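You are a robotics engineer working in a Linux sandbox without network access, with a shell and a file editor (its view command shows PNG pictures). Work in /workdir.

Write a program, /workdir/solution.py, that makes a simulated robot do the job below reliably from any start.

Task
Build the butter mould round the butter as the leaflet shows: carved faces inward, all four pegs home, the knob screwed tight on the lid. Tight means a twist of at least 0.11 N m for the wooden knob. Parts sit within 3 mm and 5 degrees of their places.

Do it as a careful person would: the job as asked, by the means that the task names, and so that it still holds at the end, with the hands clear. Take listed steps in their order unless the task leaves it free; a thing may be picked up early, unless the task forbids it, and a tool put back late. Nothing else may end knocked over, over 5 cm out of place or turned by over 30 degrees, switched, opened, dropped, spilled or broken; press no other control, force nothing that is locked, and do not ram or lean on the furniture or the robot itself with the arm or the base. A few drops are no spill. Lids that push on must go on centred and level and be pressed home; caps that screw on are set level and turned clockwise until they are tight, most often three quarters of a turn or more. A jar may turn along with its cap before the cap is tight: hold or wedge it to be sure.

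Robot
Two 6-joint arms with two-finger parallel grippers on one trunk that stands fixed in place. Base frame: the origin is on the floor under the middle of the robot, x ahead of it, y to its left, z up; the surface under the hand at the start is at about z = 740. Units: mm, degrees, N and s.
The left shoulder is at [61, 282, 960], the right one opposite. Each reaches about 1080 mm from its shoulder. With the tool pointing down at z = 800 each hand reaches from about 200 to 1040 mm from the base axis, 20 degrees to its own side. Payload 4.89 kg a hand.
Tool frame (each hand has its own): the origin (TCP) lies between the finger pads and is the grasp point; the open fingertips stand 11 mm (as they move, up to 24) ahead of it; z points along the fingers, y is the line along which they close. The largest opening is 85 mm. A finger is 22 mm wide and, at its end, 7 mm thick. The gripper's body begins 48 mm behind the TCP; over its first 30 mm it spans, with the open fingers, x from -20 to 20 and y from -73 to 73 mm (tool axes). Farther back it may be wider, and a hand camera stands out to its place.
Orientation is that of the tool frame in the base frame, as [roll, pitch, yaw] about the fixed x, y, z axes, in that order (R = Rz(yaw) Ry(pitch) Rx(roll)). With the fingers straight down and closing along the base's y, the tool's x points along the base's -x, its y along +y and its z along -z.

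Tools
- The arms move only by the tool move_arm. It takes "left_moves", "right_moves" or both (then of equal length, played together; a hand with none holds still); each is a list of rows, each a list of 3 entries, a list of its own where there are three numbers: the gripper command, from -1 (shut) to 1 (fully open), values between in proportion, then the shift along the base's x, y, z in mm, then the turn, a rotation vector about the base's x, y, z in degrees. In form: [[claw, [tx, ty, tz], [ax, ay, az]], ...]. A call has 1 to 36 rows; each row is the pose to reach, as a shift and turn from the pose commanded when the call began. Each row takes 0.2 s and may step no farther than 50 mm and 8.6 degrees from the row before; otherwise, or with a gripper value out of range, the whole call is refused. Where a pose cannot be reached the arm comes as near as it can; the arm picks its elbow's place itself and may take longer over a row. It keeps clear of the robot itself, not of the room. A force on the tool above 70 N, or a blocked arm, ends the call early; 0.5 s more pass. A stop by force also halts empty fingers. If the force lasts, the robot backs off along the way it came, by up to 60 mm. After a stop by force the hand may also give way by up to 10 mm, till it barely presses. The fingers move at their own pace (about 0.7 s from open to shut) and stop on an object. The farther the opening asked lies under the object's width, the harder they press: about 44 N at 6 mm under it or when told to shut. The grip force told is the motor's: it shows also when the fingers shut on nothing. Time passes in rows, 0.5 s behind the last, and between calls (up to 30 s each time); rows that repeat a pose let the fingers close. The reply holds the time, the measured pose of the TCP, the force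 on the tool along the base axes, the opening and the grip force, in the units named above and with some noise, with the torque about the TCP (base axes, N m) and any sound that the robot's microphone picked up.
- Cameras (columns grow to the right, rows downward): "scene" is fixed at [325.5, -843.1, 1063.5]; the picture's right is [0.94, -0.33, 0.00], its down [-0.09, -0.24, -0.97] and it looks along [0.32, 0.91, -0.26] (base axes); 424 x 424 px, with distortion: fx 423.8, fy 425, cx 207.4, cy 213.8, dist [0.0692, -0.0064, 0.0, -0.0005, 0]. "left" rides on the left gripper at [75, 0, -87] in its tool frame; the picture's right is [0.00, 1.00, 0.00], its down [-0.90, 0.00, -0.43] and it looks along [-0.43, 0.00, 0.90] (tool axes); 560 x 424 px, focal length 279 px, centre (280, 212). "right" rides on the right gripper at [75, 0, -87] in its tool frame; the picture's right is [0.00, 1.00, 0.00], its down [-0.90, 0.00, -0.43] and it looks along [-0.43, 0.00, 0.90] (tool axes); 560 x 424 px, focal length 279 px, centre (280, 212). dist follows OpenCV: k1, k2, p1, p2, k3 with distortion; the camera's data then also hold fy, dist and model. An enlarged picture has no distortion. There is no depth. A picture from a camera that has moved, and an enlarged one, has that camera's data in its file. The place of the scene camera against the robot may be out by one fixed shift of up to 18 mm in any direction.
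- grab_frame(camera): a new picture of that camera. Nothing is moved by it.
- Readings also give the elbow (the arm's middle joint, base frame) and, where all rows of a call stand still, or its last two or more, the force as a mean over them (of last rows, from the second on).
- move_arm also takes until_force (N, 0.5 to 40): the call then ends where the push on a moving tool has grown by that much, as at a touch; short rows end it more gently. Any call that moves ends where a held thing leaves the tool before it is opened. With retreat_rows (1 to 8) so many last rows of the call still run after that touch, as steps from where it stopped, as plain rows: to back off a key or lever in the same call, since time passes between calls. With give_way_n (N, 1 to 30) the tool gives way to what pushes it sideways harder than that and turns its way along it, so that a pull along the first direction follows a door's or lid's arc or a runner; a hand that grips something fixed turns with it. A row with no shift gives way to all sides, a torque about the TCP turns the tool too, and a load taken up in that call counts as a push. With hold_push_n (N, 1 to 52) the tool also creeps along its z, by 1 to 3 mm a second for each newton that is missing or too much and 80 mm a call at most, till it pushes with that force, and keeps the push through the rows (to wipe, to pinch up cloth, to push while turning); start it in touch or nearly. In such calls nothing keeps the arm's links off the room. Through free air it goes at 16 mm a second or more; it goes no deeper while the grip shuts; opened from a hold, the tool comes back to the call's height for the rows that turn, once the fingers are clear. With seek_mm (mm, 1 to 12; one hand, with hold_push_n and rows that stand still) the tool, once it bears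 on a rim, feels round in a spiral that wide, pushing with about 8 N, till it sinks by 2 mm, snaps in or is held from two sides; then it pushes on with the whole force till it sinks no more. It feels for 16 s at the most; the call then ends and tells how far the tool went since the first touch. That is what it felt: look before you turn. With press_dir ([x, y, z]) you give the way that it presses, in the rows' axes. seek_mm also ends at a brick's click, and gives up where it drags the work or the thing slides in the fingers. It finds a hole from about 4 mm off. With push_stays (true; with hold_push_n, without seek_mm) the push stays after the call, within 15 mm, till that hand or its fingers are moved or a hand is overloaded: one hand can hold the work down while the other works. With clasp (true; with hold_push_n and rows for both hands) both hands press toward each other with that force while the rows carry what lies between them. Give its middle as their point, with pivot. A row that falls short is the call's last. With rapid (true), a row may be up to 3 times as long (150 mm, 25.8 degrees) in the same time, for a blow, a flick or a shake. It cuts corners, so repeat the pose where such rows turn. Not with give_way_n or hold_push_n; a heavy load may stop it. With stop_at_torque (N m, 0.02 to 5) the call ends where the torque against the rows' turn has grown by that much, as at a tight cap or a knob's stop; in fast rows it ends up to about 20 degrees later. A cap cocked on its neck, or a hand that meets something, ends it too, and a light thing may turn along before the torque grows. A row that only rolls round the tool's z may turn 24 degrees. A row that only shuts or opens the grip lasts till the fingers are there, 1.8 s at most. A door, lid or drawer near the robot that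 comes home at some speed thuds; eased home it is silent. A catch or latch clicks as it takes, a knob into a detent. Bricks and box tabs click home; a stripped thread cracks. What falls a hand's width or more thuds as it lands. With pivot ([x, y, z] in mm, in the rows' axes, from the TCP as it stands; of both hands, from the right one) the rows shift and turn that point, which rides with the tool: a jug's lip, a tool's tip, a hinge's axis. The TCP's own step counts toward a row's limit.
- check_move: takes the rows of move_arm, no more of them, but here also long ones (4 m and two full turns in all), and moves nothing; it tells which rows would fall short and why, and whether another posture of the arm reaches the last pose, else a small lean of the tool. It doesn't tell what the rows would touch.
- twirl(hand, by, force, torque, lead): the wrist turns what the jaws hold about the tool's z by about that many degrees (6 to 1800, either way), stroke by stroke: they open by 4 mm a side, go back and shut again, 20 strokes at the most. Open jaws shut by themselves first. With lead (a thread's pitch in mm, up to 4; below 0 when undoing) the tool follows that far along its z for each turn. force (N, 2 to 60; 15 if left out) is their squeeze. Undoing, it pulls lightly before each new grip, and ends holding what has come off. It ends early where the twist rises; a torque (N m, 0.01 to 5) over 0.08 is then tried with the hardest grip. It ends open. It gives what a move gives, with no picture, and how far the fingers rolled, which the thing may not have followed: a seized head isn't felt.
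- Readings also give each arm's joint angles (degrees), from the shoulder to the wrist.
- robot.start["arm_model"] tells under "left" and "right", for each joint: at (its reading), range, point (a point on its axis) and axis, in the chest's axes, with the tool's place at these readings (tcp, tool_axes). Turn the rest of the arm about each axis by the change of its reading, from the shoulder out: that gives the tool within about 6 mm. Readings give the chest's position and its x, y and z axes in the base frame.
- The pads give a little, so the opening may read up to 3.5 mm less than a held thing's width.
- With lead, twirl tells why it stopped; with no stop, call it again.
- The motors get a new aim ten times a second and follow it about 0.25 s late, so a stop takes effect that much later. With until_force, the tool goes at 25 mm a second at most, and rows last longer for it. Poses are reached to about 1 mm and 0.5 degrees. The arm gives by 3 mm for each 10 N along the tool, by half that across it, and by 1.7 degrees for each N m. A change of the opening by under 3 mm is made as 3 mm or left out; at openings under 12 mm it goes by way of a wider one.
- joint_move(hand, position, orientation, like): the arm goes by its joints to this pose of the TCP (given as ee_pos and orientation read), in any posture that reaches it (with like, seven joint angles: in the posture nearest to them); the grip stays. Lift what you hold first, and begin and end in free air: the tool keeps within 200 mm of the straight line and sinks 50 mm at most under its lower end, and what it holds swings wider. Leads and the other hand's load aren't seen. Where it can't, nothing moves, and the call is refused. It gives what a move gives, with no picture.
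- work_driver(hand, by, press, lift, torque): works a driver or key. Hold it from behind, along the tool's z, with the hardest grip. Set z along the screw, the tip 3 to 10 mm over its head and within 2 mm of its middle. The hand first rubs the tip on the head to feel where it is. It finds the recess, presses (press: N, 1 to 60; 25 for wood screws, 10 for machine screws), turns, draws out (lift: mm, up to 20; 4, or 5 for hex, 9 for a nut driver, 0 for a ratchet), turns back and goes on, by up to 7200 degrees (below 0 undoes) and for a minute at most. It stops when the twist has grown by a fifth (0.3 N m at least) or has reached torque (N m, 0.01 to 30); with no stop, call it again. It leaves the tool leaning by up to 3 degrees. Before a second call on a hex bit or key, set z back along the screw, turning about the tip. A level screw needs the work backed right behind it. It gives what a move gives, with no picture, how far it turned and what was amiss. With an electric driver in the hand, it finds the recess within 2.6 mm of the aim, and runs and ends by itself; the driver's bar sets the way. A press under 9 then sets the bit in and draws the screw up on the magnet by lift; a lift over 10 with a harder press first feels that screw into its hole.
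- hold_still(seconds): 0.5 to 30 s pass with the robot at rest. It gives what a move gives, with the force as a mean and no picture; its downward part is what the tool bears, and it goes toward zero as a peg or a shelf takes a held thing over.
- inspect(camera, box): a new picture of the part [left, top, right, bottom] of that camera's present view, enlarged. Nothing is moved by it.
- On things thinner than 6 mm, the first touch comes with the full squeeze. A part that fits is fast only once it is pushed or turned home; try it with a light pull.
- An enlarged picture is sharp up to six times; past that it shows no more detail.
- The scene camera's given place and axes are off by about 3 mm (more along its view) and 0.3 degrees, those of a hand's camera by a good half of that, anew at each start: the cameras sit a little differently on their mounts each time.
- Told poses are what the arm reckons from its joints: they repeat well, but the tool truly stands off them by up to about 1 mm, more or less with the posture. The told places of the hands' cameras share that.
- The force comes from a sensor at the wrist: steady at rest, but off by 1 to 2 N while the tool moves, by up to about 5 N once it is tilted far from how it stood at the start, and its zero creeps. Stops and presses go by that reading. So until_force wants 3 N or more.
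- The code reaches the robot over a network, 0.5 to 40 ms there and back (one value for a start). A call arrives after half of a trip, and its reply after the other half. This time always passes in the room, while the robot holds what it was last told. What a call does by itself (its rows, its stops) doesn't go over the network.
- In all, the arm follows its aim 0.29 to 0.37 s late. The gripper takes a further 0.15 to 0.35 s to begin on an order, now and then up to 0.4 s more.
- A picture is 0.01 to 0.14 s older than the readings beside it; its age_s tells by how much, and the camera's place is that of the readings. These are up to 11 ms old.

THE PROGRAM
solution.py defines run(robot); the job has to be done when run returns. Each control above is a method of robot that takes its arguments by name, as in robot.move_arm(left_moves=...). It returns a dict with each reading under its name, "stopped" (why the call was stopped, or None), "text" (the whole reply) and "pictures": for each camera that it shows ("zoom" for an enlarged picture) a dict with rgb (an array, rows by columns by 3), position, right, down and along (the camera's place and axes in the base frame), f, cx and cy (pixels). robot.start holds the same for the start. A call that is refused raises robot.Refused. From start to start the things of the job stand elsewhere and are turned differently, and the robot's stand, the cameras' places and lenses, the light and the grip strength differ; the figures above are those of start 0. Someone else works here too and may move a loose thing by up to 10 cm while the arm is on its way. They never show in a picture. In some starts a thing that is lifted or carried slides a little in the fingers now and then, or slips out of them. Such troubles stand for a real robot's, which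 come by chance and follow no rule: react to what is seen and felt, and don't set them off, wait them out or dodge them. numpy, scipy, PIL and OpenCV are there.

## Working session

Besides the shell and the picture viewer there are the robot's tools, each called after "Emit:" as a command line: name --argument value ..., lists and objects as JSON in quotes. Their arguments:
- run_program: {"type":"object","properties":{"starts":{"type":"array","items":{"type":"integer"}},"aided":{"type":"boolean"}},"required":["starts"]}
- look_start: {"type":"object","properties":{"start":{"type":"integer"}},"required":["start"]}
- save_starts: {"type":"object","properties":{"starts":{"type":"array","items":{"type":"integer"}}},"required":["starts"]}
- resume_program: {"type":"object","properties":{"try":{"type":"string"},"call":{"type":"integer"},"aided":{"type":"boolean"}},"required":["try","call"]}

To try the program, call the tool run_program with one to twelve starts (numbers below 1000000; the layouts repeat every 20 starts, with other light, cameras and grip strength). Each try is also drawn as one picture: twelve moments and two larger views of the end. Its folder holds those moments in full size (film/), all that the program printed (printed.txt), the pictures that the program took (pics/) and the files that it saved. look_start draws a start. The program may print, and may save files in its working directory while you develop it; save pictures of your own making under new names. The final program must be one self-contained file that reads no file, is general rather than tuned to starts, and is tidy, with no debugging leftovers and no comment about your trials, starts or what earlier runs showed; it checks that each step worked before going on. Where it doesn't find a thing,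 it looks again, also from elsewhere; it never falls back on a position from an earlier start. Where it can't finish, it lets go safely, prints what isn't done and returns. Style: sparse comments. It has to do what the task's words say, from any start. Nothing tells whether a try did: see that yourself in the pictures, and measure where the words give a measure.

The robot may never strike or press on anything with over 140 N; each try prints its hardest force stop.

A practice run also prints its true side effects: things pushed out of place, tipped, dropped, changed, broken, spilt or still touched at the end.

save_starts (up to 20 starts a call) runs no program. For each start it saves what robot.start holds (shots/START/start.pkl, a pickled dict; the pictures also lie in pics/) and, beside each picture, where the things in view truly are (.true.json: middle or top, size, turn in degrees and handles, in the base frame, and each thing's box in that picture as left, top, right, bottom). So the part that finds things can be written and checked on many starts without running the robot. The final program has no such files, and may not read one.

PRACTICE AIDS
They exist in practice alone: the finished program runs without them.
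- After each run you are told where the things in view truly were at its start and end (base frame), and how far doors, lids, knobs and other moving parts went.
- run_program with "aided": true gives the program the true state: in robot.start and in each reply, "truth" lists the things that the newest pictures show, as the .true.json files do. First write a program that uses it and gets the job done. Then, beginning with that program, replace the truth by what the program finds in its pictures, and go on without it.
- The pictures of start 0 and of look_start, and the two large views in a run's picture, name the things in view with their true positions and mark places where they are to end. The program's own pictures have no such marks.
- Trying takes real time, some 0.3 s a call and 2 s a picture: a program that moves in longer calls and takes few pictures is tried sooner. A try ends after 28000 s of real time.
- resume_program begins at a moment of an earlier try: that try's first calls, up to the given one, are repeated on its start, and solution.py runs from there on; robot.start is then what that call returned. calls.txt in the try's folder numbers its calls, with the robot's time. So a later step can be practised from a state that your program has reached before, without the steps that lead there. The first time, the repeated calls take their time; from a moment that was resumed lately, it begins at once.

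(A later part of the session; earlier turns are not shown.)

View /workdir/tmp/o.png

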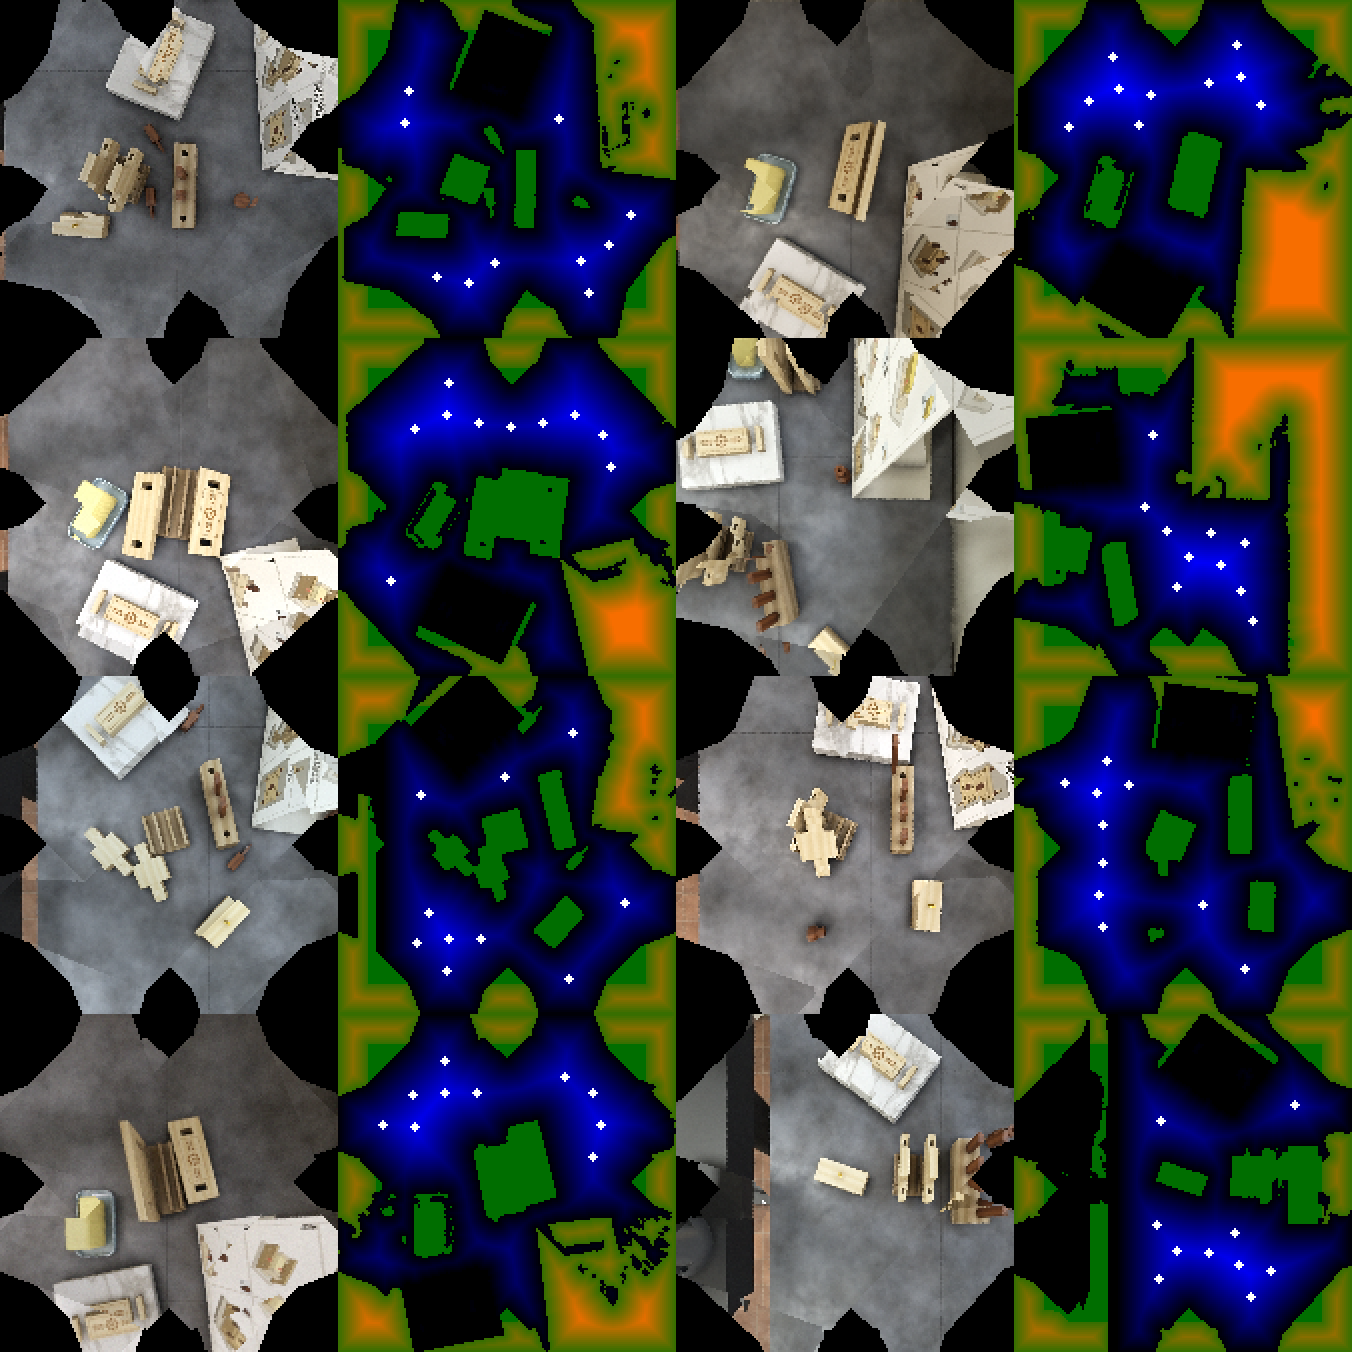

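```bash
cd /workdir; wc -l src/*.py; cat build.sh; cat src/a_geometry.py
```

```text
  276 src/a_geometry.py
  441 src/b_vision.py
  169 src/c_hand.py
  485 src/d_job.py
   86 src/z_debug.py
 1457 total
#!/bin/bash
cd /workdir
cat src/a_geometry.py src/b_vision.py src/c_hand.py src/d_job.py > solution.py
[ "$1" = final ] || cat src/z_debug.py >> solution.py
[ -n "$2" ] && cat $2 >> solution.py
python3 -c "import solution" && wc -l solution.py
"""Builds the butter mould: end boards, butter, carved sides, pegs, lid, knob.

Parts are found and measured by fitting the edges of their models to hand-camera pictures.
Poses are 4 x 4 matrices in mm, angles are in degrees. A part's origin is the middle of its
foot. A hand's frame is its tool frame turned so that z is up when the fingers point down.
"""
import collections
import functools
import itertools

import cv2
import numpy as np
from scipy.optimize import least_squares
from scipy.spatial import ConvexHull
from scipy.spatial.transform import Rotation

TABLE = 740.0
FLIP = np.diag([-1.0, 1.0, -1.0, 1.0])
inv = np.linalg.inv
norm = np.linalg.norm


class Trouble(Exception):
    """A step did not work."""


class Dropped(Trouble):
    """A part has left the fingers."""

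    def __init__(self, kind, at):
        super().__init__("the %s slipped out of the fingers" % kind.name)
        self.kind, self.at = kind, at


# ---------------------------------------------------------------- geometry

def pose(x=0.0, y=0.0, z=0.0, yaw=0.0, pitch=0.0, roll=0.0):
    result = np.eye(4)
    result[:3, :3] = Rotation.from_euler("xyz", [roll, pitch, yaw], degrees=True).as_matrix()
    result[:3, 3] = x, y, z
    return result


def nudge(step):
    """Poses from rows of a shift and a rotation vector."""
    step = np.asarray(step, float)
    result = np.zeros(step.shape[:-1] + (4, 4))
    result[..., :3, :3] = Rotation.from_rotvec(step[..., 3:], degrees=True).as_matrix()
    result[..., :3, 3] = step[..., :3]
    result[..., 3, 3] = 1
    return result


def carry(frame, points):
    return np.asarray(points, float) @ frame[:3, :3].T + frame[:3, 3]


def carry_all(frames, points):
    return points @ frames[:, :3, :3].transpose(0, 2, 1) + frames[:, None, :3, 3]


def raised(frame, height):
    return pose(z=height) @ frame


def yaw_of(frame):
    return np.degrees(np.arctan2(-frame[0, 1], frame[1, 1]))


def tilt_of(frame):
    return np.degrees(np.arccos(np.clip(frame[2, 2], -1, 1)))


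def turn_of(frame):
    return Rotation.from_matrix(frame[:3, :3]).as_rotvec(degrees=True)


def wrap(angle, period=360.0):
    return (angle + period / 2) % period - period / 2


def apart(a, b):
    return norm(a[:2, 3] - b[:2, 3])


def box(xs, ys, zs):
    return np.array(list(itertools.product(xs, ys, zs)), float)


def both(half):
    return -half, half


def rounded_box(xs, ys, zs, radius):
    directions = turned([(np.cos(angle), np.sin(angle)) for angle in np.radians(np.arange(-90, 91, 30))], 12)
    core = box(*[(low + radius, high - radius) for low, high in (xs, ys, zs)])
    return (core[:, None] + radius * directions).reshape(-1, 3)


def ring(rx, ry, count):
    angles = np.linspace(0, 2 * np.pi, count, endpoint=False)
    return np.column_stack([rx * np.cos(angles), ry * np.sin(angles)])


def turned(profile, count):
    return np.array([(x, y, z) for radius, z in profile for x, y in ring(radius, radius, count)])


def rectangle(xs, ys):
    return np.array([(xs[0], ys[0]), (xs[1], ys[0]), (xs[1], ys[1]), (xs[0], ys[1])], float)


def planes_of(points):
    return np.unique(ConvexHull(points).equations.round(5), axis=0)


def hidden_by(planes, eye, points):
    """Which of the lines from the eye to the points pass through a convex solid."""
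    start = planes[:, :3] @ eye + planes[:, 3]
    rate = (points - eye) @ planes[:, :3].T
    crossing = -start / np.where(np.abs(rate) < 1e-9, 1e-9, rate)
    enter = np.where(rate < 0, crossing, 0).max(1)
    leave = np.where(rate >= 0, crossing, 1).min(1)
    return (np.minimum(leave, 1) - np.maximum(enter, 0)) * norm(points - eye, axis=1) > 0.6


class Shape:
    """Convex solids, outlines drawn on their faces, and sample points along all their edges.

    A mark is (frame, outline): the outline lies in the frame's xy plane and faces along its z.
    The core is a cloud of inner points, at which the colour is checked.
    """

    def __init__(self, stuff, solids, marks=()):
        self.stuff = stuff
        self.corners = np.vstack(solids)
        low, high = self.corners.min(0), self.corners.max(0)
        self.middle = (low + high) / 2
        self.bounds = box(*zip(low, high))
        self.solids = [planes_of(points) for points in solids]
        cloud = np.random.default_rng(0).uniform(low, high, (200, 3))
        self.core = np.array([point for point in cloud if self._within(self.solids, point)])
        rows = []
        for index, points in enumerate(solids):
            others = self.solids[:index] + self.solids[index + 1:]
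            for edge in self._hull_edges(points):
                rows += [row for row in self._samples(*edge) if not self._within(others, row[0])]
        for frame, outline in marks:
            points = carry(frame, np.column_stack([outline, np.zeros(len(outline))]))
            for start, end in zip(points, np.roll(points, 1, axis=0)):
                rows += self._samples(start, end, frame[:3, 2], frame[:3, 2], True)
        self.points, self.along, self.left, self.right, self.sharp = map(np.array, zip(*rows))

    @staticmethod
    def _hull_edges(points):
        hull = ConvexHull(points)
        for face, neighbours in enumerate(hull.neighbors):
            for other in neighbours[neighbours > face]:
                left, right = hull.equations[face, :3], hull.equations[other, :3]
                if left @ right < 0.9999:
                    start, end = points[np.intersect1d(hull.simplices[face], hull.simplices[other])]
                    yield start, end, left, right, left @ right < 0.5

    @staticmethod
    def _samples(start, end, left, right, sharp):
        length = norm(end - start)
        count = int(2.2 * np.sqrt(length)) if length > 5 else 1
        return [(start + (end - start) * (k + 1) / (count + 1), (end - start) / length, left, right, sharp)
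                for k in range(count)]

    @staticmethod
    def _within(solids, point):
        return any((planes[:, :3] @ point + planes[:, 3]).max() < 0.05 for planes in solids)

    def holds(self, at, points):
        """Which of the points lie inside the shape when it is at that pose."""
        local = carry(inv(at), points)
        near = np.flatnonzero(((local > self.bounds[0]) & (local < self.bounds[-1])).all(1))
        inside = np.zeros(len(points), bool)
        for planes in self.solids if len(near) else ():
            inside[near] |= (local[near] @ planes[:, :3].T + planes[:, 3]).max(1) < 0
        return inside

    def seen_from(self, eye):
        """Indices of the samples on outlines and creases that an eye in the shape's frame sees."""
        ray = eye - self.points
        ray /= norm(ray, axis=1, keepdims=True)
        left, right = (ray * self.left).sum(1), (ray * self.right).sum(1)
        creases = self.sharp & (left > 0.06) & (right > 0.06)
        index = np.flatnonzero(((left > 0) != (right > 0)) | creases)
        for planes in self.solids:
            index = index[~hidden_by(planes, eye, self.points[index] + 0.1 * ray[index])]
        return index


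def share_inside(points, things):
    """The share of the points that lie inside any of the things, which are shapes with their poses."""
    return np.mean(sum((shape.holds(at, points) for shape, at in things), np.zeros(len(points))) > 0)


def carving(frame):
    spots = [((0, 0), 4.0, 4.0)] + [(centre, 3.75, 3.75) for centre in ring(11.6, 11.6, 8)]
    spots += [((sx * x, y), 3.5, 2.25) for sx in (-1, 1) for x in (25.1, 33.1, 41.1) for y in both(4.2)]
    return [(frame, ring(rx * 1.05, ry * 1.05, 8) + centre) for centre, rx, ry in spots]


def mirrored(points, axis):
    flipped = points.copy()
    flipped[:, axis] *= -1
    return [points, flipped]


MARBLE_TOP, BASE_TOP = 22.0, 32.5
SLOT_X, SIDE_Y, HOLE_Y = 68.0, 36.0, 50.5
BOARD_HEIGHT, TENON_TOP, TENON_TIP, SHANK = 75.0, 51.8, 71.0, 33.0

SLAB = Shape("stone", [box(both(115), both(92), (0, MARBLE_TOP))])
BED = Shape(
    "stone",
    [np.vstack([box(both(115), both(92), (0, 21.5)), box(both(114.5), both(91.5), [MARBLE_TOP])]),
     np.vstack([box(both(59.5), both(27.7), (22, 31)), box(both(58), both(27.7), [BASE_TOP])]),
     *mirrored(np.vstack([box((76, 90), both(27.7), (22, 31)), box((77.5, 90), both(27.7), [BASE_TOP])]), 0)],
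    carving(pose(z=BASE_TOP)))
END = Shape(
    "wood",
    [box(both(8), both(28), (0, BOARD_HEIGHT)),
     *mirrored(np.vstack([box(both(8), (28, 67.5), (24, TENON_TOP)), box(both(5.6), [TENON_TIP], (26.4, 49.4))]), 1)],
    [(pose(y=y, z=TENON_TOP), rectangle(both(4), both(6))) for y in both(HOLE_Y)])
SIDE = Shape(
    "wood",
    [box(both(98), both(8), (0, BOARD_HEIGHT))],
    [(pose(x, y, 37.5, roll=-90 * np.sign(y)), rectangle(both(8.5), both(14.5)))
     for x in both(SLOT_X) for y in both(8)])
CARVED_FACE = Shape("carving", [box(both(50), (-8, -7.99), (20, 55))], carving(pose(y=-8, z=37.5, roll=90)))
BUTTER = Shape("butter", [rounded_box(both(56.7), both(25.6), (0, 55), 6)])
PEG = Shape(
    "walnut",
    [rounded_box(both(11), both(5.5), (SHANK, 77), 1.5),
     np.vstack([box(both(3.7), both(5.5), (9.5, SHANK)), box(both(2.4), both(3), [0])])])
LID = Shape(
    "wood",
    [np.vstack([box(both(59), both(27), (3, 22.3)), box(both(56), both(24), [0])]),
     turned([(4, 22.3), (4, 32.8), (2.8, 34)], 12)])
KNOB = Shape(
    "walnut",
    [turned([(11.2, 14), (17.2, 20), (17.9, 22), (17.9, 33), (16.6, 36.3), (13, 38)], 32),
     turned([(12, 0), (11.2, 14)], 24)])


def finger_reach(width):
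    """How far the fingertips stand ahead of the grasp point."""
    return np.sqrt(57.0 ** 2 - (width / 2 - 6) ** 2) - 32.8


def gripper_solids(width):
    half, tip = width / 2, -finger_reach(width)
    finger = [
        box(both(11.5), (half + 0.3, half + 14), (tip - 0.5, tip + 40)),
        box(both(14.5), (half - 1, half + 33), (tip + 38, tip + 60)),
        np.vstack([box(both(20), (half - 1, half + 14), [tip + 52]), box(both(20), (4, 22), [90])]),
        np.vstack([box(both(18), (half + 16, half + 33), [tip + 48]), box(both(18), (50, 78), (65, 95))])]
    body = np.vstack([box(both(14), both(25), [49]), box(both(22), both(42), (70, 100))])
    return [body] + [solid for points in finger for solid in mirrored(points, 1)]


@functools.lru_cache(None)
def hand_points(width):
    """Points on the outside of the fingers, the gripper and the camera."""
    half, tip = width / 2, -finger_reach(width)
    finger = [box((-11, -4, 4, 11), (half, half + min(7 + rise / 3, 14)), [tip + rise]) for rise in range(0, 40, 6)]
    finger += [box((-16, 0, 16), (half + 14, min(half + 33, 76)), [tip + rise]) for rise in (45, 60, 75)]
    return np.vstack(mirrored(np.vstack(finger), 1) + [
        box((-14, 0, 14), (-24, -8, 8, 24), [48]), box(both(21), range(-60, 61, 20), [78]),
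        turned([(45, z) for z in (100, 130, 160, 190)], 10), box((-100, -78, -56), (-25, 0, 25), (80, 100, 125))])
```

```bash
cd /workdir; cat src/c_hand.py
```

```text
# ---------------------------------------------------------------- hands

CRUISE = 965.0
STRETCH = 800.0

Posture = collections.namedtuple("Posture", "heading wrist stretch joints")


class Hand:
    """One arm: straight moves, the fingers and the camera."""

    def __init__(self, robot, side):
        self.robot, self.side = robot, side
        self.sign = 1 if side == "left" else -1
        self.shoulder = np.array([60.0, 420.0 * self.sign, 960.0])
        self.mount = np.eye(4)
        self.read(robot.start)
        self.aim, self.opening = self.at, 85.0
        self.wide = self.view_of(robot.start["pictures"][side])
        self.lens = inv(self.at) @ self.wide.told
        self.load = None

    def read(self, reply):
        side = self.side
        self.at = pose(*reply[side + "_ee_pos"], *reply[side + "_orientation"][::-1]) @ FLIP
        self.width = reply[side + "_grip_width"]
        self.squeeze = reply[side + "_finger_force"]
        self.stopped = reply["stopped"]

    def posture(self, target):
        """How the arm stands with the hand at the target."""
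        centre = carry(target, (0, 0, 242))
        x, y, _ = centre - self.shoulder
        heading = np.arctan2(y, x) + self.sign * np.arcsin(127 / max(np.hypot(x, y), 150))
        across = np.array([-np.sin(heading), np.cos(heading), 0])
        link = np.cross(across, target[:3, 2])
        link /= norm(link)
        forearm_end = centre - 100 * link + 127 * self.sign * across
        return Posture(np.degrees(heading), np.degrees(np.arctan2(-link @ target[:3, 1], link @ target[:3, 0])),
                       norm(forearm_end - self.shoulder), np.array([centre, centre - 100 * link, forearm_end]))

    def wrist(self, target):
        return self.posture(target).wrist

    def reaches(self, target):
        """Whether the hand can go down to the target from the cruising height."""
        above = raised(target, max(CRUISE - target[2, 3], 0))
        return self.posture(above).stretch < STRETCH and abs(self.wrist(target)) < 165

    def leaned(self, target):
        """The target, leaning toward the shoulder as far as is needed to reach it."""
        heading = pose(yaw=self.posture(target).heading)
        for lean in range(0, 40, 4):
            at = heading @ pose(pitch=-lean) @ inv(heading) @ target
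            at[:3, 3] = target[:3, 3]
            if self.reaches(at):
                break
        return at

    def easiest(self, targets):
        return min(targets, key=lambda target: abs(self.wrist(target)))

    def send(self, poses, **stops):
        claw = float(np.clip(self.opening / 42.5 - 1, -1, 1))
        rows = [[claw, (at[:3, 3] - self.aim[:3, 3]).tolist(), turn_of(at @ inv(self.aim)).tolist()] for at in poses]
        self.read(self.robot.move_arm(**{self.side + "_moves": rows}, **stops))

    def path(self, target, step):
        """The next rows toward the target, turning the way the wrist can go, and whether they reach it."""
        start = self.aim
        before, after = self.posture(start), self.posture(target)
        turn = after.heading + after.wrist - before.heading - before.wrist
        lean = turn_of(pose(yaw=-turn) @ target @ inv(start))
        shift = target[:3, 3] - start[:3, 3]
        count = int(max(norm(shift) / step, (abs(turn) + norm(lean)) / 8)) + 1
        poses = []
        for share in np.arange(1, count + 1) / count:
            at = pose(yaw=turn * share) @ nudge(np.r_[0, 0, 0, lean * share]) @ start
            at[:3, 3] = start[:3, 3] + shift * share
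            poses.append(at)
        limit = 20 if abs(turn) > 150 else 34
        return poses[:limit], count <= limit

    def check_grip(self):
        if abs(self.width - self.load.kind.width) > 3 or self.squeeze < 2.5:
            load, self.load = self.load, None
            raise Dropped(load.kind, self.at)

    def handle_stop(self):
        """Goes on after a stop only if the load merely slid in the fingers."""
        self.aim = self.at
        if not (self.load and "left the tool" in self.stopped):
            raise Trouble("the %s arm was stopped: %s" % (self.side, self.stopped))
        self.send([self.aim])
        self.check_grip()

    def go(self, target, step=45.0, settle=0):
        """Moves through free air."""
        for _ in range(10):
            poses, last = self.path(target, step)
            self.send(poses + poses[-1:] * settle)
            self.aim = poses[-1]
            error = self.at[:3, 3] - self.aim[:3, 3]
            if self.stopped:
                self.handle_stop()
            elif norm(error) > 2 or norm(turn_of(self.at @ inv(self.aim))) > 1.2:
                self.aim = self.at
            else:
                self.aim = pose(*error / 3) @ self.aim
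                if last:
                    return
        raise Trouble("the %s arm cannot reach its place" % self.side)

    def feel(self, target, force, step=4.0):
        """Moves until it touches something; returns how far short of the target it ended."""
        way = (target - self.aim)[:3, 3]
        way /= norm(way) + 1e-9
        last = False
        while not last:
            poses, last = self.path(target, step)
            self.send(poses, until_force=force)
            if not self.stopped:
                self.aim = poses[-1]
            elif "as was asked" in self.stopped:
                self.aim = pose(*way * (way @ (self.at - self.aim)[:3, 3])) @ self.aim
                break
            else:
                self.handle_stop()
                last = False
        return way @ (target - self.at)[:3, 3]

    def grip(self, opening):
        self.opening = opening
        self.send([self.aim])

    def rise(self, height=CRUISE, step=45.0):
        if self.aim[2, 3] < height - 3:
            self.go(raised(self.aim, height - self.aim[2, 3]), step)

    def travel(self, target, opening=None):
        """Goes up, across and down to the target, and comes to rest there."""
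        far = apart(self.aim, target) > 12 or norm(turn_of(target @ inv(self.aim))) > 12
        if far:
            self.rise()
        if opening is not None and not self.load:
            self.opening = opening
        if far and target[2, 3] < CRUISE - 3:
            self.go(raised(target, CRUISE - target[2, 3]))
        self.go(target, settle=2)

    def park(self):
        spot = pose(400, 480 * self.sign, 1080)
        if apart(self.aim, spot) > 10:
            self.travel(spot, 85)

    def view_of(self, picture):
        return View(picture, self.mount, self.at, self.width)

    def look(self, points=None):
        """A picture, enlarged round the points if any are given."""
        if points is not None:
            pixels = self.wide.project(points, self.at @ self.lens)
            low, high = np.maximum(pixels.min(0) - 25, 0), np.minimum(pixels.max(0) + 25, self.wide.size)
            if (high - low).min() > 40 and ((high - low) / self.wide.size).max() < 0.8:
                reply = self.robot.inspect(camera=self.side, box=[int(edge) for edge in (*low, *high)])
                return self.view_of(reply["pictures"]["zoom"])
        return self.view_of(self.robot.grab_frame(camera=self.side)["pictures"][self.side])
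```

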